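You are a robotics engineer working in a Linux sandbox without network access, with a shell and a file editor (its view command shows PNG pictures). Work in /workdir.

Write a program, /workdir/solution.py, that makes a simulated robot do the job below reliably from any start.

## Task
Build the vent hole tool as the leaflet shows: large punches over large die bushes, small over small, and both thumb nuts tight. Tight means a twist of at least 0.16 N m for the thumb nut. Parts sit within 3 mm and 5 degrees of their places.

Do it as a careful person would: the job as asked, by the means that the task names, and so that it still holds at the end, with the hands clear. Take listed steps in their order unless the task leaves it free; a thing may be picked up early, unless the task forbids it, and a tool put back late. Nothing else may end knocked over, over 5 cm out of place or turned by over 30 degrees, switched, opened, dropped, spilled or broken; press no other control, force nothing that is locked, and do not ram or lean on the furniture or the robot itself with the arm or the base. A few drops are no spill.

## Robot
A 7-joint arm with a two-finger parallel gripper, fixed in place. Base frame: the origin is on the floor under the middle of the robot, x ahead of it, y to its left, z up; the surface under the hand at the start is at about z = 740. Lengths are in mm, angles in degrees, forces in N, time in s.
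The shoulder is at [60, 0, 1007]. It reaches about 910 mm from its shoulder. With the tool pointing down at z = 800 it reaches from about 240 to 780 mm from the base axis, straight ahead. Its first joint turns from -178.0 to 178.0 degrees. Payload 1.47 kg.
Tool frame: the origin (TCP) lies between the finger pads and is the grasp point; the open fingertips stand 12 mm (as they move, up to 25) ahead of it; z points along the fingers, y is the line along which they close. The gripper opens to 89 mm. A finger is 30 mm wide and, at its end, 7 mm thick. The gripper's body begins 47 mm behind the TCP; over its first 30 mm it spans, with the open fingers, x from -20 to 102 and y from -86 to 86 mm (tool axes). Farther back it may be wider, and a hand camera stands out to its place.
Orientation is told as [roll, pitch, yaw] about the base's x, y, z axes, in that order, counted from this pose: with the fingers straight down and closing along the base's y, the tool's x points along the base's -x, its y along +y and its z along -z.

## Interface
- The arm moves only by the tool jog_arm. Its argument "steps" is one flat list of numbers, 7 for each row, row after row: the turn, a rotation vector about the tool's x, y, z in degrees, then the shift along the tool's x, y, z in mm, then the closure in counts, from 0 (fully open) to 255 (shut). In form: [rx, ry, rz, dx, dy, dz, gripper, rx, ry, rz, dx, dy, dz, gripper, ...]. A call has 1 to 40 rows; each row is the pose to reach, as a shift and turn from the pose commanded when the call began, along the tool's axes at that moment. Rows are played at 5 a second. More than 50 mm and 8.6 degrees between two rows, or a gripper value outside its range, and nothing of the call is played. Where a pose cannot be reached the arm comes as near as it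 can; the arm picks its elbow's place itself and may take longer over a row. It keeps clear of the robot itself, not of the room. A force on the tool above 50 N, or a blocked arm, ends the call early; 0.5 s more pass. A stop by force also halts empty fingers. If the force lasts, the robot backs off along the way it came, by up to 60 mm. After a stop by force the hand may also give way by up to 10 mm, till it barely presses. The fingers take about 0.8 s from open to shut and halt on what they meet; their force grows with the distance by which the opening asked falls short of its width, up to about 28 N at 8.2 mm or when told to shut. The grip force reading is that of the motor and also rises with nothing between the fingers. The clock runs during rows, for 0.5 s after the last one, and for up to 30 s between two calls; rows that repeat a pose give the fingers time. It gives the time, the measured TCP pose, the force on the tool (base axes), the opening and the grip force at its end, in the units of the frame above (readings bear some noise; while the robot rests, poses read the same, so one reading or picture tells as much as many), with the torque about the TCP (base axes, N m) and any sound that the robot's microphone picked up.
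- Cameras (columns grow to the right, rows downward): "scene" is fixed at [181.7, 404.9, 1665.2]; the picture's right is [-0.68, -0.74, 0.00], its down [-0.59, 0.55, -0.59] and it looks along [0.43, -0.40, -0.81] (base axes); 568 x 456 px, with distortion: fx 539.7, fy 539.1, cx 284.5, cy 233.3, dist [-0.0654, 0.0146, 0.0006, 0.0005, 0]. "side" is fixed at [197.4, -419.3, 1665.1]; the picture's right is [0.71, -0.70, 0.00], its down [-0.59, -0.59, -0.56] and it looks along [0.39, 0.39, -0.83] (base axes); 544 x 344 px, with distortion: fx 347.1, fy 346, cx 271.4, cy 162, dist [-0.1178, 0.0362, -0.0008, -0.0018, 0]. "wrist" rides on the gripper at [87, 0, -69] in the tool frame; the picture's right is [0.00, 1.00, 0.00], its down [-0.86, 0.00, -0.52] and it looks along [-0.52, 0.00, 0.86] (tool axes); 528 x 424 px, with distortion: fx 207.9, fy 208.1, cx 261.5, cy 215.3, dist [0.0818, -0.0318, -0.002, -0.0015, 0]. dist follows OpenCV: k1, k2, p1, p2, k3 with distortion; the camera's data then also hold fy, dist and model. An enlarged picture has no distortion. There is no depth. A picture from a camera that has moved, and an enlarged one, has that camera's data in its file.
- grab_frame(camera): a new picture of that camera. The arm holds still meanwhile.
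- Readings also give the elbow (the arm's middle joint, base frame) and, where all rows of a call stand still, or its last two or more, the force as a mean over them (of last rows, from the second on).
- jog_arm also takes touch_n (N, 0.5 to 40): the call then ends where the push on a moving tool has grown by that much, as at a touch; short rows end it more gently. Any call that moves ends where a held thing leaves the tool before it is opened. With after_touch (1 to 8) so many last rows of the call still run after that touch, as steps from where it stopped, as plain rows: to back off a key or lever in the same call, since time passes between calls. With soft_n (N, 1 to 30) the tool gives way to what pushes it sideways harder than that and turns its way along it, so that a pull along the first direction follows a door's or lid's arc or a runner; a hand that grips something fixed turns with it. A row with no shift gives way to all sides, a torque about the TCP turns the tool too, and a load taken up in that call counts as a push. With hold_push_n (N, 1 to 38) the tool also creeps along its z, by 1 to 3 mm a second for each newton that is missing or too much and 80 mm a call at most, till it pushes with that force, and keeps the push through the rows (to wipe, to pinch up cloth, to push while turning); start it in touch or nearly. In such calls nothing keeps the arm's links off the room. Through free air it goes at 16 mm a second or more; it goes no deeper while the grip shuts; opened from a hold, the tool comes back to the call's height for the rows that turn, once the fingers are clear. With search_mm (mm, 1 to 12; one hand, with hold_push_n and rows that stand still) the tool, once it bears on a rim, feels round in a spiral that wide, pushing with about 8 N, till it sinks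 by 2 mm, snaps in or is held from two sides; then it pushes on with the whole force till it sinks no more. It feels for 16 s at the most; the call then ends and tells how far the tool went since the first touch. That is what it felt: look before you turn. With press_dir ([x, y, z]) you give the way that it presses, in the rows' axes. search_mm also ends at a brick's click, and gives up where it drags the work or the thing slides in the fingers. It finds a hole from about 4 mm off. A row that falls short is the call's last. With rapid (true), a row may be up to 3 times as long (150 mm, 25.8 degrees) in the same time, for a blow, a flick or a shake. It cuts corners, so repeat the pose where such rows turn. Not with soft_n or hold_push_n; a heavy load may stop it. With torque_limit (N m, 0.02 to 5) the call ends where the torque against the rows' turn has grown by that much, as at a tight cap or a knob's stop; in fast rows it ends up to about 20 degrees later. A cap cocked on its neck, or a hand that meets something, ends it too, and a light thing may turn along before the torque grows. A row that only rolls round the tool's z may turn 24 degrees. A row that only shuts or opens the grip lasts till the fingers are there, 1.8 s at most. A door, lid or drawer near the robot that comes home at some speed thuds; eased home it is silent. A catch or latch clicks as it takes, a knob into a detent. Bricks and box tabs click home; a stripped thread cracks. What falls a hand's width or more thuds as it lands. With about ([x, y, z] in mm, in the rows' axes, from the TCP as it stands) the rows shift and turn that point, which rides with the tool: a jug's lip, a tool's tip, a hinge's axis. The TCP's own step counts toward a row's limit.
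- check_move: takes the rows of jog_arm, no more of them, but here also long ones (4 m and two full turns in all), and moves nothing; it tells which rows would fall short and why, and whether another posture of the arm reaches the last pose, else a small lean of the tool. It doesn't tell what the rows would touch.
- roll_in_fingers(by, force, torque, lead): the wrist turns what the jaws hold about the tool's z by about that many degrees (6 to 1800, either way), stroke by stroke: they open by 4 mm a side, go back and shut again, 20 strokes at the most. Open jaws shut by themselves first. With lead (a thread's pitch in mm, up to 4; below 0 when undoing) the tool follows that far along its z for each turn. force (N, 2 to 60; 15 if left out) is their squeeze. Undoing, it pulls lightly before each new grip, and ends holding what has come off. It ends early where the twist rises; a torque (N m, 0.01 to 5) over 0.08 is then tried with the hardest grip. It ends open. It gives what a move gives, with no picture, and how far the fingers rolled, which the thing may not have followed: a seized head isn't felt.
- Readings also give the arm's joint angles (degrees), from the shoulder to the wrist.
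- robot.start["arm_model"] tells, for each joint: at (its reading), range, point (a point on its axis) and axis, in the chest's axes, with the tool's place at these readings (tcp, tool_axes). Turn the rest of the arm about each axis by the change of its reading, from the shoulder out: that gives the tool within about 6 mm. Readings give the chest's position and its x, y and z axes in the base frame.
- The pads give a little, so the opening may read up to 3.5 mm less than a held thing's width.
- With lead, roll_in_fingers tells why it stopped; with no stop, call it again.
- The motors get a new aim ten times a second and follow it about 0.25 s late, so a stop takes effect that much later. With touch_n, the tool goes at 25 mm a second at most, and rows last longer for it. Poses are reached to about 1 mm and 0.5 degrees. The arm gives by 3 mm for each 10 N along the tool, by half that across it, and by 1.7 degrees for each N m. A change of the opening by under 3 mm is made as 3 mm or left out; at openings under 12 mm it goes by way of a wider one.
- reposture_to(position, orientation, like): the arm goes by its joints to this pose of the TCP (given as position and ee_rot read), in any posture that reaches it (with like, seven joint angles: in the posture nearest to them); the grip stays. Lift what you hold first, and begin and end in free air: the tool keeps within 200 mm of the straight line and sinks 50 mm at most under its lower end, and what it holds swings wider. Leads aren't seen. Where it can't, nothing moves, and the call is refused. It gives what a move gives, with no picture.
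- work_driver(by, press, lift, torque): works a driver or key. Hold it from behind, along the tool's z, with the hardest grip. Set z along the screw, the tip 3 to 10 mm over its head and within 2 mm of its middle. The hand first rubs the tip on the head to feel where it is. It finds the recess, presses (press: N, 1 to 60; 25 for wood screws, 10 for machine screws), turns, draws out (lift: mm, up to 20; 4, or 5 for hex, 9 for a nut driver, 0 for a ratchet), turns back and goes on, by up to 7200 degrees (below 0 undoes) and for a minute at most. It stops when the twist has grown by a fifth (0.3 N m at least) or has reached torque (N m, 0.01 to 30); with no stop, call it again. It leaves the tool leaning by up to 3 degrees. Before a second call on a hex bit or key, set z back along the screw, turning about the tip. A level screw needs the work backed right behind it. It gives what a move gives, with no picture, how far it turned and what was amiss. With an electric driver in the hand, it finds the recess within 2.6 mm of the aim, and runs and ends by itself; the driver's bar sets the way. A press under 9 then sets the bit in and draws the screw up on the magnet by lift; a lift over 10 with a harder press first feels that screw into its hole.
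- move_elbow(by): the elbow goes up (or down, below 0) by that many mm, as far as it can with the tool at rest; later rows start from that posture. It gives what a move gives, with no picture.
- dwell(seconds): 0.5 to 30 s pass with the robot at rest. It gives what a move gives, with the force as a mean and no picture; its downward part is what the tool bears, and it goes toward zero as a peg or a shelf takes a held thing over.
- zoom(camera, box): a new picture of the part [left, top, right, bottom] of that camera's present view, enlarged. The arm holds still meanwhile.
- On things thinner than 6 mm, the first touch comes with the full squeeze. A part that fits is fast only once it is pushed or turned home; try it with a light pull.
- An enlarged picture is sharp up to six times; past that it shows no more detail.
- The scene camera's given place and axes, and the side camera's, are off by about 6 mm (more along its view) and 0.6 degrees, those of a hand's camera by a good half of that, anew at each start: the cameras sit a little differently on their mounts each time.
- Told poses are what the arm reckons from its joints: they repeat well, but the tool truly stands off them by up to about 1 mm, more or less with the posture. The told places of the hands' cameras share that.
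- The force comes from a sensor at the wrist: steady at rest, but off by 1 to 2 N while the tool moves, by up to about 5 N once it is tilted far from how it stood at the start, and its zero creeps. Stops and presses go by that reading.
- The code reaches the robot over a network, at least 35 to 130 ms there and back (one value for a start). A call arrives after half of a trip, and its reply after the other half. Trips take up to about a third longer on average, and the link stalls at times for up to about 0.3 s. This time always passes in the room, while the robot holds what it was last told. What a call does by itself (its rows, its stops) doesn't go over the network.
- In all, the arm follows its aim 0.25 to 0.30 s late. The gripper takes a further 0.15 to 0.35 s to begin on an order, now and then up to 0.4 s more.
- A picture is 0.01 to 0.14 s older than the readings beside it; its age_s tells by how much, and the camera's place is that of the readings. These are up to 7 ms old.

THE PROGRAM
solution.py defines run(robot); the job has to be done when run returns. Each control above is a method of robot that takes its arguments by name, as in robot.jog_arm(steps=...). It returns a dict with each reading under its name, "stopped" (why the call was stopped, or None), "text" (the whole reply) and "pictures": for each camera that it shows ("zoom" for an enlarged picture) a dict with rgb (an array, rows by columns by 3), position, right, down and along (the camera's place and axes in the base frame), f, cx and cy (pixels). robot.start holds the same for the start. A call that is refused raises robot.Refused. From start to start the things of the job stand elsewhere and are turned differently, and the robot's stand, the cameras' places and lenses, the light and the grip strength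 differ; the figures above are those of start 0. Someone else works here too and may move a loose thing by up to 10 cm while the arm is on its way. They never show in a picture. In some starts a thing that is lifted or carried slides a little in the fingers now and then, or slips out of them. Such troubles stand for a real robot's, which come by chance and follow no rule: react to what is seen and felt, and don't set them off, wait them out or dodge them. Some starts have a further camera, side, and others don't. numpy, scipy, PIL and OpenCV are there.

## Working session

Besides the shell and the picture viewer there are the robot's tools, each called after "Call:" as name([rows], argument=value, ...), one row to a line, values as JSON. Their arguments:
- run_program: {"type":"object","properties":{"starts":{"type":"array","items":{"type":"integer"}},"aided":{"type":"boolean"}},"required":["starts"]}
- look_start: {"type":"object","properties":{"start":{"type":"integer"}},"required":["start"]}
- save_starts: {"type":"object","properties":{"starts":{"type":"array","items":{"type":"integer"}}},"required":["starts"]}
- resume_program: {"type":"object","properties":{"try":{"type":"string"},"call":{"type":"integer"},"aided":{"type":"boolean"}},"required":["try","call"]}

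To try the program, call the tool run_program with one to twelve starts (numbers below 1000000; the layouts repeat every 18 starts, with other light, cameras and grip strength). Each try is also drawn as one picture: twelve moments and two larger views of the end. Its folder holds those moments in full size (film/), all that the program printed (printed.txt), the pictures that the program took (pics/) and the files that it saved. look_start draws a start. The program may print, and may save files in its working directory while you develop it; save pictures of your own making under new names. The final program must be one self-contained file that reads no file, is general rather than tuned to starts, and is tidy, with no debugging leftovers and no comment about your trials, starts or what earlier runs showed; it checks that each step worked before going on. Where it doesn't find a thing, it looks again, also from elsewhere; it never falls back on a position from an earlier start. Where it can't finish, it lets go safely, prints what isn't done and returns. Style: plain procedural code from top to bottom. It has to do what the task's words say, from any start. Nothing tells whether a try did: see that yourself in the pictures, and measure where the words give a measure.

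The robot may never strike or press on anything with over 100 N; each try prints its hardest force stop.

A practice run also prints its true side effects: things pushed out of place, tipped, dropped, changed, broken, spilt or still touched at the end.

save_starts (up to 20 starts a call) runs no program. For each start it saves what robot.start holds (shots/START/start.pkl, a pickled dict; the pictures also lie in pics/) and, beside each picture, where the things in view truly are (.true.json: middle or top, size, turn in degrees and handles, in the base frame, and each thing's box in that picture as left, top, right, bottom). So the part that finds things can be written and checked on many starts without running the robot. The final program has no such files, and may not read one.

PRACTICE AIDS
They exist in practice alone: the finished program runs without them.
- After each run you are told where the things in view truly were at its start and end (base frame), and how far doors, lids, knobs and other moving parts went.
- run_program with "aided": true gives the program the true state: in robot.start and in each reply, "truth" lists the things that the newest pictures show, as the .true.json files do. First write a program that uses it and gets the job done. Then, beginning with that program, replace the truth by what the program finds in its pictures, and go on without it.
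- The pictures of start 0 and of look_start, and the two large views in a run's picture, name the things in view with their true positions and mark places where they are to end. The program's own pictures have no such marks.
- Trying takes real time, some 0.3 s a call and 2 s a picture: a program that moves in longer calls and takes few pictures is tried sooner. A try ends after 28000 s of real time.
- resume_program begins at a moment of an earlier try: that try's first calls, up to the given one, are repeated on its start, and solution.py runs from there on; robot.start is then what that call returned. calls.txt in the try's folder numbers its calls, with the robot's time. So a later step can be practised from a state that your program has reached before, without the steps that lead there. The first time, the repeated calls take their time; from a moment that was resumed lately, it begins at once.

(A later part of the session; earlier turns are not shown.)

Call:
run_program(starts=[84,85,86,87,88,89,90,91,92,93,94,95])

```text
start 84: the program ran to its end; ended at 1811 s after 946 calls; force stops 0; side effects: none; picture: runs/035_start84/film.png
truly, at the start (base frame, mm): large die bush middle [541.0, 176.0, 751.0], turned 179.0 degrees; large spring sleeve middle [498.0, -384.0, 751.0], turned 92.0 degrees; large punch middle [649.0, -121.0, 760.0], turned 112.0 degrees; small die bush middle [710.0, 28.0, 751.0], turned 78.0 degrees; small spring sleeve middle [599.0, -499.0, 751.0], turned -107.0 degrees; small punch middle [461.0, -307.0, 760.0], turned -166.0 degrees; large die bush middle [416.0, 135.0, 751.0], turned 118.0 degrees; large spring sleeve middle [757.0, -358.0, 751.0], turned -17.0 degrees; large punch middle [790.0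, -246.0, 760.0], turned -178.0 degrees; small die bush middle [442.0, 44.0, 751.0], turned -11.0 degrees; small spring sleeve middle [545.0, -194.0, 751.0], turned 131.0 degrees; small punch middle [755.0, -72.0, 760.0], turned 179.0 degrees; punch guide middle [634.0, 308.0, 746.0], turned -91.0 degrees; striker bar middle [709.0, 315.0, 745.0], turned -81.0 degrees; brass spacer middle [506.0, 340.0, 747.0], turned -39.0 degrees; buffer ring middle [446.0, -79.0, 744.0], turned -70.0 degrees
truly, at the end (base frame, mm): large die bush middle [560.0, 50.0, 761.0], turned 69.0 degrees; large spring sleeve middle [560.0, -16.0, 796.0], turned -160.0 degrees; large punch middle [560.0, 50.0, 796.0], turned 64.0 degrees; small die bush middle [561.0, -50.0, 761.0], turned 164.0 degrees; small spring sleeve middle [560.0, -50.0, 796.0], turned 2.0 degrees; small punch middle [560.0, -50.0, 796.0], turned -76.0 degrees; large die bush middle [560.0, -16.0, 761.0], turned 30.0 degrees; large spring sleeve middle [560.0, 50.0, 796.0], turned -58.0 degrees; large punch middle [560.0, -16.0, 796.0], turned 144.0 degrees; small die bush middle [560.0, 16.0, 761.0], turned -107.0 degrees; small spring sleeve middle [560.0, 16.0, 796.0], turned 65.0 degrees; small punch middle [560.0, 16.0, 796.0], turned 20.0 degrees; punch guide middle [560.0, 0.0, 782.0], turned -90.0 degrees; striker bar middle [560.0, 0.0, 822.0], turned 90.0 degrees; brass spacer middle [560.0, -84.0, 769.0], turned -80.0 degrees; buffer ring middle [560.0, 84.0, 831.0], turned -28.0 degrees
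mem 333 built 20 surveys 8 t 1811.3

start 85: the program ran to its end; ended at 1014 s after 609 calls; force stops 0; side effects: none; picture: runs/035_start85/film.png
truly, at the start (base frame, mm): large die bush middle [676.0, -79.0, 751.0], turned -72.0 degrees; large spring sleeve middle [755.0, -175.0, 751.0], turned -20.0 degrees; large punch middle [621.0, 36.0, 760.0], turned 58.0 degrees; small die bush middle [366.0, -3.0, 751.0], turned -134.0 degrees; small spring sleeve middle [560.0, -196.0, 751.0], turned -136.0 degrees; small punch middle [646.0, -432.0, 760.0], turned -132.0 degrees; large die bush middle [539.0, 364.0, 751.0], turned 40.0 degrees; large spring sleeve middle [418.0, -343.0, 751.0], turned 77.0 degrees; large punch middle [386.0, -288.0, 760.0], turned -166.0 degrees; small die bush middle [505.0, 101.0, 751.0], turned -33.0 degrees; small spring sleeve middle [485.0, -213.0, 751.0], turned 33.0 degrees; small punch middle [493.0, -141.0, 760.0], turned 9.0 degrees; punch guide middle [453.0, 330.0, 746.0], turned -86.0 degrees; striker bar middle [659.0, 173.0, 745.0], turned -100.0 degrees; brass spacer middle [753.0, 147.0, 747.0], turned -25.0 degrees; buffer ring middle [668.0, 21.0, 744.0], turned -133.0 degrees
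truly, at the end (base frame, mm): large die bush middle [560.0, -16.0, 761.0], turned -124.0 degrees; large spring sleeve middle [755.0, -175.0, 751.0], turned -20.0 degrees; large punch middle [621.0, 36.0, 760.0], turned 58.0 degrees; small die bush middle [560.0, -50.0, 761.0], turned -43.0 degrees; small spring sleeve middle [497.0, -294.0, 751.0], turned -149.0 degrees; small punch middle [646.0, -432.0, 760.0], turned -132.0 degrees; large die bush middle [560.0, 50.0, 761.0], turned -88.0 degrees; large spring sleeve middle [418.0, -343.0, 751.0], turned 77.0 degrees; large punch middle [386.0, -288.0, 760.0], turned -166.0 degrees; small die bush middle [560.0, 15.0, 761.0], turned -113.0 degrees; small spring sleeve middle [485.0, -213.0, 751.0], turned 33.0 degrees; small punch middle [460.0, -130.0, 760.0], turned 9.0 degrees; punch guide middle [453.0, 330.0, 746.0], turned -86.0 degrees; striker bar middle [659.0, 173.0, 745.0], turned -100.0 degrees; brass spacer middle [560.0, -84.0, 769.0], turned -52.0 degrees; buffer ring middle [668.0, 21.0, 744.0], turned -133.0 degrees
Not done: brass spacer, punch guide, small spring sleeve, large spring sleeve, small spring sleeve, large spring sleeve, small punch, large punch, small punch, large punch, striker bar, buffer ring, buffer ring, thumb nut, thumb nut
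mem 324 built 5 surveys 2 t 1013.8

start 86: the program ran to its end; ended at 1390 s after 707 calls; force stops 0; side effects: none; picture: runs/035_start86/film.png
truly, at the start (base frame, mm): large die bush middle [634.0, 79.0, 751.0], turned -4.0 degrees; large spring sleeve middle [457.0, -12.0, 751.0], turned 105.0 degrees; large punch middle [662.0, 120.0, 760.0], turned -93.0 degrees; small die bush middle [631.0, 322.0, 751.0], turned -180.0 degrees; small spring sleeve middle [612.0, 170.0, 751.0], turned 125.0 degrees; small punch middle [728.0, 93.0, 760.0], turned 33.0 degrees; large die bush middle [538.0, 366.0, 751.0], turned 5.0 degrees; large spring sleeve middle [586.0, -257.0, 751.0], turned -135.0 degrees; large punch middle [787.0, -182.0, 760.0], turned 79.0 degrees; small die bush middle [551.0, 423.0, 751.0], turned -87.0 degrees; small spring sleeve middle [633.0, 37.0, 751.0], turned 44.0 degrees; small punch middle [543.0, -171.0, 760.0], turned -163.0 degrees; punch guide middle [697.0, 520.0, 746.0], turned 46.0 degrees; striker bar middle [808.0, 370.0, 745.0], turned -171.0 degrees; brass spacer middle [486.0, -83.0, 747.0], turned 143.0 degrees; buffer ring middle [490.0, 249.0, 744.0], turned 175.0 degrees
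truly, at the end (base frame, mm): large die bush middle [560.0, 84.0, 761.0], turned 63.0 degrees; large spring sleeve middle [560.0, 151.0, 796.0], turned 39.0 degrees; large punch middle [560.0, 84.0, 796.0], turned -44.0 degrees; small die bush middle [560.0, 50.0, 761.0], turned -120.0 degrees; small spring sleeve middle [560.0, 116.0, 796.0], turned -72.0 degrees; small punch middle [560.0, 116.0, 796.0], turned 100.0 degrees; large die bush middle [560.0, 150.0, 761.0], turned -123.0 degrees; large spring sleeve middle [560.0, 84.0, 796.0], turned -34.0 degrees; large punch middle [560.0, 150.0, 796.0], turned 33.0 degrees; small die bush middle [560.0, 116.0, 761.0], turned 134.0 degrees; small spring sleeve middle [559.0, 50.0, 796.0], turned 98.0 degrees; small punch middle [560.0, 50.0, 796.0], turned -83.0 degrees; punch guide middle [560.0, 100.0, 782.0], turned -90.0 degrees; striker bar middle [560.0, 100.0, 822.0], turned -90.0 degrees; brass spacer middle [560.0, 184.0, 769.0], turned 173.0 degrees; buffer ring middle [560.0, 184.0, 831.0], turned 167.0 degrees
mem 328 built 20 surveys 4 t 1389.7

start 87: the program ran to its end; ended at 1664 s after 866 calls; force stops 0; side effects: none; picture: runs/035_start87/film.png
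truly, at the start (base frame, mm): large die bush middle [639.0, 13.0, 751.0], turned -172.0 degrees; large spring sleeve middle [615.0, -116.0, 751.0], turned -17.0 degrees; large punch middle [678.0, -50.0, 760.0], turned 172.0 degrees; small die bush middle [565.0, 340.0, 751.0], turned -25.0 degrees; small spring sleeve middle [704.0, -123.0, 751.0], turned -115.0 degrees; small punch middle [461.0, -19.0, 760.0], turned -150.0 degrees; large die bush middle [720.0, 121.0, 751.0], turned 131.0 degrees; large spring sleeve middle [530.0, -119.0, 751.0], turned -72.0 degrees; large punch middle [531.0, -357.0, 760.0], turned 21.0 degrees; small die bush middle [654.0, 315.0, 751.0], turned 71.0 degrees; small spring sleeve middle [809.0, -307.0, 751.0], turned 8.0 degrees; small punch middle [628.0, -395.0, 760.0], turned 122.0 degrees; punch guide middle [428.0, 197.0, 746.0], turned 157.0 degrees; striker bar middle [606.0, 470.0, 745.0], turned -62.0 degrees; brass spacer middle [867.0, 306.0, 747.0], turned -114.0 degrees; buffer ring middle [649.0, 219.0, 744.0], turned -25.0 degrees
truly, at the end (base frame, mm): 
mem 330 built 20 surveys 6 t 1664.2

start 88: the program ran to its end; ended at 1899 s after 937 calls; force stops 0; side effects: none; picture: runs/035_start88/film.png
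truly, at the start (base frame, mm): large die bush middle [758.0, 79.0, 751.0], turned 161.0 degrees; large spring sleeve middle [454.0, -464.0, 751.0], turned 11.0 degrees; large punch middle [795.0, -79.0, 760.0], turned -16.0 degrees; small die bush middle [728.0, 157.0, 751.0], turned 127.0 degrees; small spring sleeve middle [539.0, -213.0, 751.0], turned -140.0 degrees; small punch middle [544.0, 89.0, 760.0], turned 89.0 degrees; large die bush middle [489.0, 364.0, 751.0], turned -35.0 degrees; large spring sleeve middle [615.0, -214.0, 751.0], turned -168.0 degrees; large punch middle [645.0, -287.0, 760.0], turned -162.0 degrees; small die bush middle [694.0, 81.0, 751.0], turned -169.0 degrees; small spring sleeve middle [674.0, -48.0, 751.0], turned 116.0 degrees; small punch middle [431.0, -115.0, 760.0], turned 28.0 degrees; punch guide middle [662.0, 269.0, 746.0], turned -86.0 degrees; striker bar middle [805.0, 332.0, 745.0], turned 49.0 degrees; brass spacer middle [572.0, 278.0, 747.0], turned 133.0 degrees; buffer ring middle [533.0, 161.0, 744.0], turned 72.0 degrees
truly, at the end (base frame, mm): large die bush middle [610.0, 49.0, 761.0], turned 64.0 degrees; large spring sleeve middle [610.0, 50.0, 796.0], turned -14.0 degrees; large punch middle [610.0, 50.0, 796.0], turned 56.0 degrees; small die bush middle [610.0, -50.0, 761.0], turned 106.0 degrees; small spring sleeve middle [610.0, 16.0, 796.0], turned -25.0 degrees; small punch middle [610.0, 16.0, 796.0], turned 37.0 degrees; large die bush middle [610.0, -16.0, 761.0], turned -15.0 degrees; large spring sleeve middle [610.0, -16.0, 796.0], turned -79.0 degrees; large punch middle [610.0, -16.0, 796.0], turned 165.0 degrees; small die bush middle [610.0, 16.0, 761.0], turned 86.0 degrees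; small spring sleeve middle [610.0, -50.0, 796.0], turned 169.0 degrees; small punch middle [610.0, -50.0, 796.0], turned -8.0 degrees; punch guide middle [610.0, 0.0, 782.0], turned -90.0 degrees; striker bar middle [610.0, 0.0, 822.0], turned 90.0 degrees; brass spacer middle [610.0, -84.0, 769.0], turned 101.0 degrees; buffer ring middle [610.0, 84.0, 831.0], turned 61.0 degrees
mem 349 built 20 surveys 8 t 1898.9

start 89: the program ran to its end; ended at 2147 s after 1068 calls; force stops 0; side effects: none; picture: runs/035_start89/film.png
truly, at the start (base frame, mm): large die bush middle [699.0, 176.0, 751.0], turned -119.0 degrees; large spring sleeve middle [728.0, 87.0, 751.0], turned 116.0 degrees; large punch middle [602.0, 59.0, 760.0], turned 4.0 degrees; small die bush middle [542.0, 336.0, 751.0], turned -4.0 degrees; small spring sleeve middle [756.0, -152.0, 751.0], turned 105.0 degrees; small punch middle [655.0, -370.0, 760.0], turned -93.0 degrees; large die bush middle [565.0, 426.0, 751.0], turned 25.0 degrees; large spring sleeve middle [506.0, -24.0, 751.0], turned -165.0 degrees; large punch middle [775.0, -318.0, 760.0], turned 96.0 degrees; small die bush middle [376.0, 230.0, 751.0], turned 3.0 degrees; small spring sleeve middle [614.0, 133.0, 751.0], turned 76.0 degrees; small punch middle [699.0, 30.0, 760.0], turned 23.0 degrees; punch guide middle [531.0, 562.0, 746.0], turned -133.0 degrees; striker bar middle [738.0, 509.0, 745.0], turned 102.0 degrees; brass spacer middle [602.0, 329.0, 747.0], turned -168.0 degrees; buffer ring middle [723.0, 337.0, 744.0], turned -99.0 degrees
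truly, at the end (base frame, mm): large die bush middle [560.0, 84.0, 761.0], turned -75.0 degrees; large spring sleeve middle [560.0, 150.0, 796.0], turned 51.0 degrees; large punch middle [560.0, 149.0, 796.0], turned 58.0 degrees; small spring sleeve middle [560.0, 116.0, 796.0], turned -153.0 degrees; small punch middle [560.0, 116.0, 796.0], turned -5.0 degrees; large spring sleeve middle [560.0, 84.0, 796.0], turned -103.0 degrees; large punch middle [560.0, 84.0, 796.0], turned 180.0 degrees; small die bush middle [560.0, 116.0, 761.0], turned -117.0 degrees; small spring sleeve middle [560.0, 50.0, 796.0], turned 150.0 degrees; small punch middle [560.0, 50.0, 796.0], turned 80.0 degrees; punch guide middle [560.0, 100.0, 782.0], turned -90.0 degrees; striker bar middle [560.0, 100.0, 822.0], turned 90.0 degrees; brass spacer middle [560.0, 16.0, 769.0], turned 159.0 degrees; buffer ring middle [560.0, 184.0, 831.0], turned -103.0 degrees; brass spacer middle [560.0, 184.0, 769.0], turned 28.0 degrees; buffer ring middle [560.0, 16.0, 831.0], turned 95.0 degrees
mem 338 built 20 surveys 9 t 2146.6

start 90: the program ran to its end; ended at 1443 s after 797 calls; force stops 0; side effects: none; picture: runs/035_start90/film.png
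truly, at the start (base frame, mm): large die bush middle [786.0, 241.0, 751.0], turned 44.0 degrees; large spring sleeve middle [774.0, -383.0, 751.0], turned 3.0 degrees; large punch middle [821.0, -256.0, 760.0], turned 44.0 degrees; small die bush middle [632.0, 170.0, 751.0], turned -53.0 degrees; small spring sleeve middle [673.0, -30.0, 751.0], turned -71.0 degrees; small punch middle [775.0, 17.0, 760.0], turned -143.0 degrees; large die bush middle [691.0, 165.0, 751.0], turned -173.0 degrees; large spring sleeve middle [480.0, -144.0, 751.0], turned 90.0 degrees; large punch middle [670.0, -294.0, 760.0], turned -79.0 degrees; small die bush middle [496.0, 174.0, 751.0], turned -178.0 degrees; small spring sleeve middle [520.0, -239.0, 751.0], turned 44.0 degrees; small punch middle [510.0, -421.0, 760.0], turned 151.0 degrees; punch guide middle [639.0, 308.0, 746.0], turned -90.0 degrees; striker bar middle [726.0, 326.0, 745.0], turned -84.0 degrees; brass spacer middle [790.0, 110.0, 747.0], turned 129.0 degrees; buffer ring middle [696.0, -119.0, 744.0], turned -151.0 degrees
truly, at the end (base frame, mm): large die bush middle [610.0, 99.0, 761.0], turned -64.0 degrees; large spring sleeve middle [610.0, 34.0, 796.0], turned -41.0 degrees; large punch middle [611.0, 34.0, 796.0], turned 122.0 degrees; small die bush middle [610.0, 0.0, 761.0], turned -84.0 degrees; small spring sleeve middle [610.0, 0.0, 796.0], turned 149.0 degrees; small punch middle [610.0, 66.0, 796.0], turned 141.0 degrees; large die bush middle [611.0, 34.0, 761.0], turned -127.0 degrees; large spring sleeve middle [610.0, 100.0, 796.0], turned 41.0 degrees; large punch middle [610.0, 100.0, 796.0], turned -51.0 degrees; small die bush middle [610.0, 65.0, 761.0], turned 72.0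 degrees; small spring sleeve middle [610.0, 66.0, 796.0], turned 28.0 degrees; small punch middle [610.0, 0.0, 796.0], turned -116.0 degrees; punch guide middle [610.0, 50.0, 782.0], turned -90.0 degrees; striker bar middle [610.0, 49.0, 822.0], turned 90.0 degrees; brass spacer middle [610.0, -34.0, 769.0], turned 118.0 degrees; buffer ring middle [610.0, 134.0, 831.0], turned -128.0 degrees
mem 332 built 20 surveys 7 t 1443.4

start 91: the program ran to its end; ended at 1376 s after 690 calls; force stops 0; side effects: none; picture: runs/035_start91/film.png
truly, at the start (base frame, mm): large die bush middle [672.0, -47.0, 751.0], turned 34.0 degrees; large spring sleeve middle [412.0, -220.0, 751.0], turned 116.0 degrees; large punch middle [551.0, -299.0, 760.0], turned 79.0 degrees; small die bush middle [723.0, -57.0, 751.0], turned 70.0 degrees; small spring sleeve middle [486.0, -278.0, 751.0], turned 163.0 degrees; small punch middle [368.0, -463.0, 760.0], turned 154.0 degrees; large die bush middle [422.0, 377.0, 751.0], turned 160.0 degrees; large spring sleeve middle [540.0, -340.0, 751.0], turned 176.0 degrees; large punch middle [678.0, -140.0, 760.0], turned 149.0 degrees; small die bush middle [568.0, 384.0, 751.0], turned 119.0 degrees; small spring sleeve middle [617.0, -239.0, 751.0], turned 57.0 degrees; small punch middle [673.0, -194.0, 760.0], turned -33.0 degrees; punch guide middle [443.0, 182.0, 746.0], turned -157.0 degrees; striker bar middle [641.0, 187.0, 745.0], turned -85.0 degrees; brass spacer middle [755.0, -4.0, 747.0], turned -137.0 degrees; buffer ring middle [635.0, 11.0, 744.0], turned 48.0 degrees
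truly, at the end (base frame, mm): large die bush middle [561.0, -66.0, 761.0], turned -22.0 degrees; large spring sleeve middle [560.0, 0.0, 796.0], turned 46.0 degrees; large punch middle [560.0, -66.0, 796.0], turned 50.0 degrees; small die bush middle [560.0, -100.0, 761.0], turned 164.0 degrees; small spring sleeve middle [560.0, -34.0, 796.0], turned -75.0 degrees; small punch middle [560.0, -100.0, 796.0], turned 158.0 degrees; large die bush middle [560.0, 0.0, 761.0], turned 24.0 degrees; large spring sleeve middle [560.0, -66.0, 796.0], turned 159.0 degrees; large punch middle [560.0, 0.0, 796.0], turned 83.0 degrees; small die bush middle [560.0, -35.0, 761.0], turned -1.0 degrees; small spring sleeve middle [560.0, -100.0, 796.0], turned 140.0 degrees; small punch middle [560.0, -34.0, 796.0], turned -90.0 degrees; punch guide middle [560.0, -50.0, 782.0], turned -90.0 degrees; striker bar middle [560.0, -50.0, 822.0], turned 90.0 degrees; brass spacer middle [560.0, -134.0, 769.0], turned -95.0 degrees; buffer ring middle [560.0, -134.0, 831.0], turned 31.0 degrees
mem 329 built 20 surveys 6 t 1375.7

start 92: the program ran to its end; ended at 1143 s after 574 calls; force stops 0; side effects: none; picture: runs/035_start92/film.png
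truly, at the start (base frame, mm): large die bush middle [763.0, 277.0, 751.0], turned 41.0 degrees; large spring sleeve middle [493.0, -98.0, 751.0], turned -160.0 degrees; large punch middle [560.0, -109.0, 760.0], turned -172.0 degrees; small die bush middle [523.0, 128.0, 751.0], turned 48.0 degrees; small spring sleeve middle [431.0, -426.0, 751.0], turned -70.0 degrees; small punch middle [749.0, -262.0, 760.0], turned 119.0 degrees; large die bush middle [513.0, 169.0, 751.0], turned -53.0 degrees; large spring sleeve middle [682.0, -164.0, 751.0], turned 153.0 degrees; large punch middle [784.0, -377.0, 760.0], turned 32.0 degrees; small die bush middle [474.0, 102.0, 751.0], turned 87.0 degrees; small spring sleeve middle [477.0, -179.0, 751.0], turned -106.0 degrees; small punch middle [657.0, -321.0, 760.0], turned -130.0 degrees; punch guide middle [623.0, 219.0, 746.0], turned -93.0 degrees; striker bar middle [714.0, 70.0, 745.0], turned 101.0 degrees; brass spacer middle [658.0, -237.0, 747.0], turned -69.0 degrees; buffer ring middle [662.0, -119.0, 744.0], turned 161.0 degrees
truly, at the end (base frame, mm): large die bush middle [610.0, -116.0, 761.0], turned -48.0 degrees; large spring sleeve middle [610.0, -116.0, 796.0], turned 145.0 degrees; large punch middle [610.0, -116.0, 796.0], turned 140.0 degrees; small die bush middle [610.0, -84.0, 761.0], turned -55.0 degrees; small spring sleeve middle [610.0, -150.0, 796.0], turned 48.0 degrees; small punch middle [610.0, -85.0, 796.0], turned 14.0 degrees; large spring sleeve middle [610.0, -50.0, 796.0], turned 85.0 degrees; large punch middle [610.0, -50.0, 796.0], turned 0.0 degrees; small spring sleeve middle [610.0, -84.0, 796.0], turned 7.0 degrees; punch guide middle [610.0, -101.0, 782.0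], turned -90.0 degrees; striker bar middle [610.0, -100.0, 822.0], turned -90.0 degrees; brass spacer middle [610.0, -184.0, 769.0], turned -51.0 degrees; buffer ring middle [610.0, -184.0, 831.0], turned 165.0 degrees; brass spacer middle [610.0, -16.0, 769.0], turned 131.0 degrees; buffer ring middle [610.0, -16.0, 831.0], turned -105.0 degrees; thumb nut middle [610.0, -184.0, 844.0], turned 68.0 degrees
mem 332 built 20 surveys 3 t 1143.4

start 93: the program ran to its end; ended at 1640 s after 860 calls; force stops 0; side effects: none; picture: runs/035_start93/film.png
truly, at the start (base frame, mm): large die bush middle [740.0, 177.0, 751.0], turned 74.0 degrees; large spring sleeve middle [671.0, 17.0, 751.0], turned -25.0 degrees; large punch middle [682.0, 164.0, 760.0], turned 126.0 degrees; small die bush middle [584.0, 219.0, 751.0], turned 42.0 degrees; small spring sleeve middle [490.0, -391.0, 751.0], turned -91.0 degrees; small punch middle [505.0, -170.0, 760.0], turned -133.0 degrees; large die bush middle [692.0, 111.0, 751.0], turned -81.0 degrees; large spring sleeve middle [602.0, -183.0, 751.0], turned 97.0 degrees; large punch middle [642.0, -39.0, 760.0], turned -35.0 degrees; small die bush middle [828.0, 286.0, 751.0], turned -27.0 degrees; small spring sleeve middle [620.0, -126.0, 751.0], turned 80.0 degrees; small punch middle [558.0, -148.0, 760.0], turned 104.0 degrees; punch guide middle [471.0, -25.0, 746.0], turned 109.0 degrees; striker bar middle [503.0, 272.0, 745.0], turned -79.0 degrees; brass spacer middle [670.0, 395.0, 747.0], turned 41.0 degrees; buffer ring middle [436.0, 144.0, 744.0], turned 0.0 degrees
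truly, at the end (base frame, mm): large die bush middle [560.0, 50.0, 761.0], turned -74.0 degrees; large spring sleeve middle [560.0, 51.0, 796.0], turned -99.0 degrees; large punch middle [682.0, 164.0, 760.0], turned 126.0 degrees; small die bush middle [560.0, -50.0, 761.0], turned 109.0 degrees; small spring sleeve middle [560.0, -50.0, 796.0], turned 20.0 degrees; small punch middle [560.0, -50.0, 796.0], turned -52.0 degrees; large die bush middle [560.0, -16.0, 761.0], turned -151.0 degrees; large spring sleeve middle [560.0, -15.0, 796.0], turned 50.0 degrees; large punch middle [559.0, -15.0, 796.0], turned -84.0 degrees; small die bush middle [560.0, 16.0, 761.0], turned -129.0 degrees; small spring sleeve middle [560.0, 17.0, 796.0], turned 3.0 degrees; small punch middle [454.0, -81.0, 760.0], turned 10.0 degrees; punch guide middle [560.0, 0.0, 782.0], turned -90.0 degrees; striker bar middle [503.0, 272.0, 745.0], turned -79.0 degrees; brass spacer middle [560.0, 84.0, 769.0], turned -77.0 degrees; buffer ring middle [436.0, 144.0, 744.0], turned 0.0 degrees
Not done: small punch, large punch, striker bar, buffer ring, buffer ring, thumb nut, thumb nut
mem 342 built 13 surveys 9 t 1640.2

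start 94: the program ran to its end; ended at 1110 s after 557 calls; force stops 0; side effects: none; picture: runs/035_start94/film.png
truly, at the start (base frame, mm): large die bush middle [637.0, -12.0, 751.0], turned -79.0 degrees; large spring sleeve middle [574.0, -178.0, 751.0], turned -166.0 degrees; large punch middle [466.0, 46.0, 760.0], turned -124.0 degrees; small die bush middle [488.0, 193.0, 751.0], turned -179.0 degrees; small spring sleeve middle [698.0, 60.0, 751.0], turned -19.0 degrees; small punch middle [666.0, -219.0, 760.0], turned 23.0 degrees; large die bush middle [617.0, 305.0, 751.0], turned 74.0 degrees; large spring sleeve middle [503.0, -160.0, 751.0], turned -149.0 degrees; large punch middle [745.0, -52.0, 760.0], turned 168.0 degrees; small die bush middle [447.0, 186.0, 751.0], turned -10.0 degrees; small spring sleeve middle [508.0, -281.0, 751.0], turned -95.0 degrees; small punch middle [747.0, -176.0, 760.0], turned -87.0 degrees; punch guide middle [641.0, 158.0, 746.0], turned -96.0 degrees; striker bar middle [356.0, 197.0, 745.0], turned 87.0 degrees; brass spacer middle [744.0, 109.0, 747.0], turned -9.0 degrees; buffer ring middle [725.0, 165.0, 744.0], turned -169.0 degrees
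truly, at the end (base frame, mm): large die bush middle [561.0, 50.0, 761.0], turned -167.0 degrees; large spring sleeve middle [560.0, -16.0, 796.0], turned 146.0 degrees; large punch middle [561.0, -16.0, 796.0], turned 169.0 degrees; small die bush middle [560.0, -50.0, 761.0], turned -113.0 degrees; small spring sleeve middle [560.0, -50.0, 796.0], turned 36.0 degrees; small punch middle [560.0, 16.0, 796.0], turned 111.0 degrees; large spring sleeve middle [561.0, 50.0, 796.0], turned 155.0 degrees; large punch middle [560.0, 50.0, 796.0], turned 143.0 degrees; small die bush middle [560.0, 16.0, 761.0], turned -118.0 degrees; small spring sleeve middle [560.0, 16.0, 796.0], turned 26.0 degrees; small punch middle [560.0, -50.0, 796.0], turned -110.0 degrees; punch guide middle [560.0, 0.0, 782.0], turned -90.0 degrees; striker bar middle [560.0, 0.0, 822.0], turned -90.0 degrees; brass spacer middle [560.0, -84.0, 769.0], turned -64.0 degrees; buffer ring middle [560.0, -84.0, 831.0], turned 155.0 degrees; brass spacer middle [560.0, 84.0, 769.0], turned 82.0 degrees
mem 342 built 20 surveys 3 t 1110.3

start 95: the program ran to its end; ended at 1329 s after 731 calls; force stops 0; side effects: none; picture: runs/035_start95/film.png
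truly, at the start (base frame, mm): large die bush middle [696.0, -141.0, 751.0], turned -76.0 degrees; large spring sleeve middle [743.0, -340.0, 751.0], turned 141.0 degrees; large punch middle [604.0, -150.0, 760.0], turned 123.0 degrees; small die bush middle [396.0, 52.0, 751.0], turned -90.0 degrees; small spring sleeve middle [583.0, -192.0, 751.0], turned -62.0 degrees; small punch middle [654.0, -83.0, 760.0], turned 174.0 degrees; large die bush middle [486.0, -110.0, 751.0], turned -72.0 degrees; large spring sleeve middle [580.0, -553.0, 751.0], turned 142.0 degrees; large punch middle [525.0, -184.0, 760.0], turned 0.0 degrees; small die bush middle [430.0, 179.0, 751.0], turned 177.0 degrees; small spring sleeve middle [633.0, -199.0, 751.0], turned 143.0 degrees; small punch middle [440.0, -456.0, 760.0], turned 152.0 degrees; punch guide middle [581.0, 298.0, 746.0], turned 85.0 degrees; striker bar middle [699.0, 71.0, 745.0], turned -92.0 degrees; brass spacer middle [364.0, 157.0, 747.0], turned 147.0 degrees; buffer ring middle [427.0, -102.0, 744.0], turned 2.0 degrees
truly, at the end (base frame, mm): large die bush middle [560.0, -66.0, 761.0], turned -124.0 degrees; large spring sleeve middle [560.0, -65.0, 796.0], turned 100.0 degrees; large punch middle [560.0, -66.0, 796.0], turned 71.0 degrees; small die bush middle [560.0, -100.0, 761.0], turned -20.0 degrees; small spring sleeve middle [560.0, -99.0, 796.0], turned -108.0 degrees; small punch middle [560.0, -33.0, 796.0], turned 114.0 degrees; large die bush middle [560.0, 0.0, 761.0], turned -174.0 degrees; large spring sleeve middle [560.0, 1.0, 796.0], turned 120.0 degrees; large punch middle [560.0, 0.0, 796.0], turned -61.0 degrees; small die bush middle [560.0, -34.0, 761.0], turned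 61.0 degrees; small spring sleeve middle [560.0, -33.0, 796.0], turned 72.0 degrees; small punch middle [560.0, -100.0, 796.0], turned 150.0 degrees; punch guide middle [560.0, -50.0, 782.0], turned -90.0 degrees; striker bar middle [560.0, -50.0, 822.0], turned -90.0 degrees; brass spacer middle [560.0, -134.0, 769.0], turned 101.0 degrees; buffer ring middle [560.0, 34.0, 831.0], turned 25.0 degrees
mem 335 built 20 surveys 7 t 1329.0
```

```bash
cd /workdir; ls runs | tail -14
```

```text
034_start82
034_start83
035_start84
035_start85
035_start86
035_start87
035_start88
035_start89
035_start90
035_start91
035_start92
035_start93
035_start94
035_start95
```

```bash
cd /workdir; cat dev/lg.sh; ls runs/035_start85 | head -30; cat runs/035_start85/printed.txt; W=170 dev/lg.sh 035_start85 0 2000 | wc -l
```

```text
#!/bin/bash
# lg.sh run from to [filter-out]
sed 's/stopped in row [0-9]*: the force on the tool changed by as much as was asked; the commanded pose now lies on the row.s line, as far along as the tool got/TOUCH/; s/np.float64//g; s/out of reach, approached as far as the arm can//' /workdir/runs/$1/dbg.txt | awk -v a=${2:-0} -v b=${3:-99999} '{ if ($1+0>0) t=$1+0; if (t>=a && t<=b) print }' | grep -v "${4:-oblong\|leaflet \[\|steer\|stock}" | cut -c1-${W:-210}
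calls.txt
dbg.txt
film
film.png
log.pkl
pics
printed.txt
solution.py
state0037.pkl
state0055.pkl
state0074.pkl
state0092.pkl
state0111.pkl
state0124.pkl
state0204.pkl
state0222.pkl
state0247.pkl
state0271.pkl
state0295.pkl
state0319.pkl
state0343.pkl
state0367.pkl
state0391.pkl
state0415.pkl
state0439.pkl
state0463.pkl
state0487.pkl
state0511.pkl
state0535.pkl
state0559.pkl
Not done: brass spacer, punch guide, small spring sleeve, large spring sleeve, small spring sleeve, large spring sleeve, small punch, large punch, small punch, large punch, striker bar, buffer ring, buffer ring, thumb nut, thumb nut
mem 324 built 5 surveys 2 t 1013.8
303
```

```bash
cd /workdir; cat src/80_build.py
```

```text
# ---------------------------------------------------------------- building

def job_steps():
    """The parts in the leaflet's order, each at its place on the base."""
    base = world["base"]
    posts = (-POST, POST)
    parts = [(size + " die bush", x) for x, size in SEATS]
    parts += [("brass spacer", x) for x in posts] + [("punch guide", 0.0)]
    parts += [(size + " spring sleeve", x) for x, size in SEATS] + [(size + " punch", x) for x, size in SEATS]
    parts += [("striker bar", 0.0)] + [("buffer ring", x) for x in posts] + [("thumb nut", x) for x in posts]
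    return [new_thing(kind, *(spot(base) + x * heading(base["yaw"]))[:2], base["yaw"], z=TABLE + heights_of(kind)[0])
            for kind, x in parts]


def plan_fitting(seat):
    """How to turn the hand for this seat, and how far above it the hand has to stop: (yaw, height), or None."""
    kind, _, axes = arm["held"]
    if kind == "punch guide":
        yaws = [seat["yaw"] + (0.0 if axes[0, 0] > 0 else 180.0)]
    else:
        yaws = seat["yaw"] + np.arange(0.0, 360.0, 7.5 if kind in ROUND else 180.0)
    points, solids = grip_points(width_of(kind)), solids_near(spot(seat), all_things())
    below_posts = heights_of(kind)[1] < POST_TIP
    for height in np.arange(0.0, 20.0, 2.0) if kind == "brass spacer" else (0.0, 1.5):
        options = []
        for yaw in yaws:
            p, _, tilt = pose_to_stand(spot(seat) + height * UP, yaw)
            if reachable(p, yaw, tilt) and abs(tilt) < 10.0:
                tool = tool_axes(yaw, tilt)
                room = clearance(points, p, tool, solids, 5.0)
                beside = clearance(points, p + 4.0 * UP, tool, solids, 8.0)
                if room > (2.0 if kind == "brass spacer" else 0.3):
                    sight = np.linspace(p + tool @ MOUNT_AT, p + tool @ [20.0, 0.0, 5.0], 20) + 20.0 * UP
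                    hidden = max(14.0 - distance_from([world["base"]], sight).min(), 0.0) * below_posts
                    options.append((room + beside - hidden - 0.01 * abs(wrap(yaw - bearing(p))), yaw))
        if options:
            return max(options)[1], height
    return None


def work_in(robot, seat, goal, aside):
    """Lowers the held part's foot to the goal's height; where it catches, it is tried so far to each side."""
    kind = seat["kind"]
    entry = TABLE + heights_of(kind)[1]
    tolerance = 1.0 if "sleeve" in kind else 2.0
    beyond = 0.0 if kind == "brass spacer" else 3.0
    middle, yaw, tilt = aimed_pose()
    for attempt, angle in enumerate([None, None] + [0.0, 180.0, 90.0, 270.0] * (aside > 0)):
        if angle is not None:
            shift = aside * heading(yaw + angle) * (0.6 if held_pose()[0][2] < entry - 3.0 else 1.0)
            rise_by(robot, 2.5)
            move(robot, at_height(middle, arm["aim"][0][2]) + shift, yaw, tilt)
        left = held_pose()[0][2] - goal
        lower_to(robot, arm["aim"][0][2] - left - beyond, 3.5 if entry == TABLE + POST_TIP and left > 20.0 else 1.5,
                 touch_n=(6.0 if attempt == 0 else 9.0) + 4.0 * (kind in BARS))
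        dbg("  down", attempt, held_pose()[0] - at_height(spot(seat), goal), arm["reply"]["ft_force"])  #DBG
        if not holding() or held_pose()[0][2] - goal < tolerance:
            return holding()
        if attempt and held_pose()[0][2] > entry + 4.0:
            break
    return False


def pocket_offset(view, seat):
    """How far a bush's pocket shows off its place; the held bush, seen by the same camera, shows off by as much."""
    out, mouth = heading(aimed_pose()[1]), at_height(spot(seat), top_of(world["base"])[2])
    points, tangents = ring(0.0, ROUND[seat["kind"]]["r"] + 0.1, 0.0, 80)
    far_rim = points[points @ out > 0], tangents[points @ out > 0]
    offset = out * fit_edges([view], lambda eye: far_rim, lambda shift: (mouth + shift * out, np.eye(3)), [0.0],
                             (2.0, 1.0, 0.5))
    return offset * (support([view], lambda eye: far_rim, mouth + offset, np.eye(3)) > 0.3)


def line_up(robot, seat):
    """Brings the held part to just over where it enters. Returns the height that its foot can reach, or None."""
    entry = at_height(spot(seat), TABLE + heights_of(seat["kind"])[1])
    for _ in range(3):
        plan = plan_fitting(seat)
        if plan is None: dbg("  no fitting plan", standing_tilt())  #DBG
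        if plan is None or travel(robot, *pose_to_stand(entry + 12.0 * UP, plan[0])) or not holding():
            return None
        view = view_of_held(robot)
        if not has_slid(view) and holding():
            if seat["kind"].endswith("bush"):
                entry = entry + pocket_offset(view, seat)
                dbg("  pocket", entry - spot(seat))  #DBG
            move(robot, *pose_to_stand(entry + 3.0 * UP, plan[0]), 3.0, touch_n=5.0)
            dbg("  lined up", held_pose()[0] - entry, "yaw %.0f" % wrap(plan[0] - seat["yaw"]), plan[1], "j3 %.0f" % arm["reply"]["joint angles"][2])  #DBG
            return seat["z"] + plan[1] + THREAD_TRAVEL * (seat["kind"] == "thumb nut")
    return None


def tighten(robot):
    """Runs the nut between the fingers down its thread until the twist, tried twice, is enough."""
    stops = 0
    for _ in range(7):
        if is_refused(robot, robot.roll_in_fingers, by=1800, force=15, torque=TIGHT, lead=PITCH):
            break
        reply = arm["reply"]
        dbg("  roll", reply.get("fingers rolled"), reply.get("strokes"), reply["stopped"], reply["position"], reply["ft_force"], reply["text"][-60:].replace("\n", " | "))  #DBG
        stops = stops + 1 if "torque asked for" in (reply["stopped"] or "") else 0
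        if stops == 2:
            return True
    return False


def leave_on(robot, seat):
    """Tightens the held part if it is a nut, lets go and checks that it is on its seat."""
    tight = seat["kind"] != "thumb nut" or tighten(robot)
    let_go(robot, max(TABLE + heights_of(seat["kind"])[1] + 12.0 - seat["z"], 25.0))
    if is_seated(robot, seat) and tight:
        world["built"].append(seat)
    else:
        note_fall()


def bring_to(robot, seat):
    """Brings the held part onto its seat. False if it is lost or doesn't go in."""
    for aside in (0.0, 1.0, 1.8):
        goal = line_up(robot, seat)
        if goal is None:
            return False
        if work_in(robot, seat, goal, aside):
            return True
        rise_by(robot, max(TABLE + heights_of(seat["kind"])[1] + 12.0 - held_pose()[0][2], 25.0), 6.0)
        if not holding():
            return False
    return False


def is_on_post(thing, seat):
    """Whether this is a nut that sits on its thread already and only needs turning."""
    return (thing["kind"] == seat["kind"] == "thumb nut" and not thing["pitch"]
            and np.linalg.norm((spot(thing) - spot(seat))[:2]) < 2.5)


def handle(robot, thing, pose, seat=None):
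    """Takes a part to a seat or, without one, to a free place where it can be taken anew."""
    if not take_hold(robot, thing, pose):
        world["misses"].append(spot(thing))
        world["known"] = False
    elif seat and is_on_post(thing, seat):
        leave_on(robot, seat)
    else:
        rise_by(robot, max(TABLE + POST_TIP + 12.0 - thing["z"], 20.0) if is_stray(thing) else 30.0, 12.0)
        if seat and holding() and bring_to(robot, seat):
            leave_on(robot, seat)
        elif holding():
            set_down(robot)
            world["known"] = world["known"] and not seat
        else:
            note_fall()


def make_room(robot, thing):
    """For a part that can't be gripped where it is: moves a neighbour that is in the way, or else the part itself."""
    too_far = thing["kind"] in BARS and radius(spot(thing)) > 700.0
    if too_far and drag_closer(robot, thing):
        return
    if too_far or count_near(world["misses"], thing) < 2 and plan_grasp(thing, world["fixed"] + world["built"]):
        for other in sorted(world["loose"], key=lambda other: distance_from([thing], spot(other)))[:4]:
            grasp = (other is not thing and distance_from([thing], spot(other)) < 130.0 and look_closely(robot, other)
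                     and plan_grasp(other, things_but(other)))
            if grasp:
                return handle(robot, other, grasp[0])
    slide_away(robot, thing)
    world["misses"] = []
    note_fall()


def candidates(kind):
    """The loose things that may be of a kind, the likeliest first."""
    likely = [thing for thing in world["loose"]
              if kind in sizes_of(thing) or thing["kinds"].get(kind, 0.0) > thing["support"] - 0.15]
    return sorted(likely, key=lambda thing: (thing["kind"] != kind, 0.2 * bool(thing["pitch"]) - thing["support"]))


def try_step(robot, seat):
    """One try at a step. Whatever has fallen onto the work is dealt with first."""
    kind, blocked = seat["kind"], []
    for thing in list(filter(is_stray, world["loose"])) or candidates(kind):
        sure = thing["support"] > SURE
        if not stands_on_end(thing) and not look_closely(robot, thing):
            world["loose"] = [other for other in world["loose"] if other is not thing]
            if sure:
                break
        elif kind in sizes_of(thing) or is_stray(thing):
            world["in_vain"] = 0
            grasp = count_near(world["misses"], thing) < 2 and plan_grasp(thing, things_but(thing))
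            if grasp:
                return handle(robot, thing, grasp[0], seat if grasp[1] or is_on_post(thing, seat) else None)
            dbg(" no grasp")  #DBG
            blocked.append(thing)
    if blocked:
        make_room(robot, blocked[0])
    else:
        world["known"] = False


def build(robot):
    """Works through the seats in the leaflet's order, and returns those that are left empty."""
    tries = [0] * len(world["seats"])
    while empty_seats():
        seat = empty_seats()[0]
        step = world["seats"].index(seat)
        tries[step] += 1
        ready = world["known"] and candidates(seat["kind"])
        if tries[step] > 16 or not ready and world["in_vain"] >= 4:
            break
        dbg("STEP", step, seat["kind"], "try", tries[step], "call", robot.count)  #DBG
        pickle.dump((arm, world), open("state%04d.pkl" % robot.count, "wb"))  #DBG
        try:
            if ready:
                try_step(robot, seat)
            else:
                take_stock(robot, survey(robot))
        except (robot.Refused, ValueError) as trouble:
            dbg("TROUBLE", traceback.format_exc())  #DBG
            print("Beginning the step anew:", trouble)
            put_down_here(robot)
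    return empty_seats()


def run(robot):
    arm.update(lens=robot.start["pictures"]["wrist"], grip=0.0, held=None, lost=False, mount=np.zeros(6))
    world.update(fixed=[], built=[], loose=[], seats=[], falls=[], empty=[], misses=[], leaflet=None,
                 surveys=0, in_vain=0, known=False)
    take_reply(robot.start)
    stand_upright(robot, -40.0)
    if learn_table(robot):
        world["seats"] = job_steps()
        world["on_table"] = [spot(thing)[:2] for thing in all_things() if thing["support"] > SURE]
        undone = [seat["kind"] for seat in build(robot)]
    else:
        undone = ["everything, as the base was not found"]
    if undone:
        print("Not done:", ", ".join(undone))
    travel(robot, *raised(aimed_pose(), 1000.0))
```

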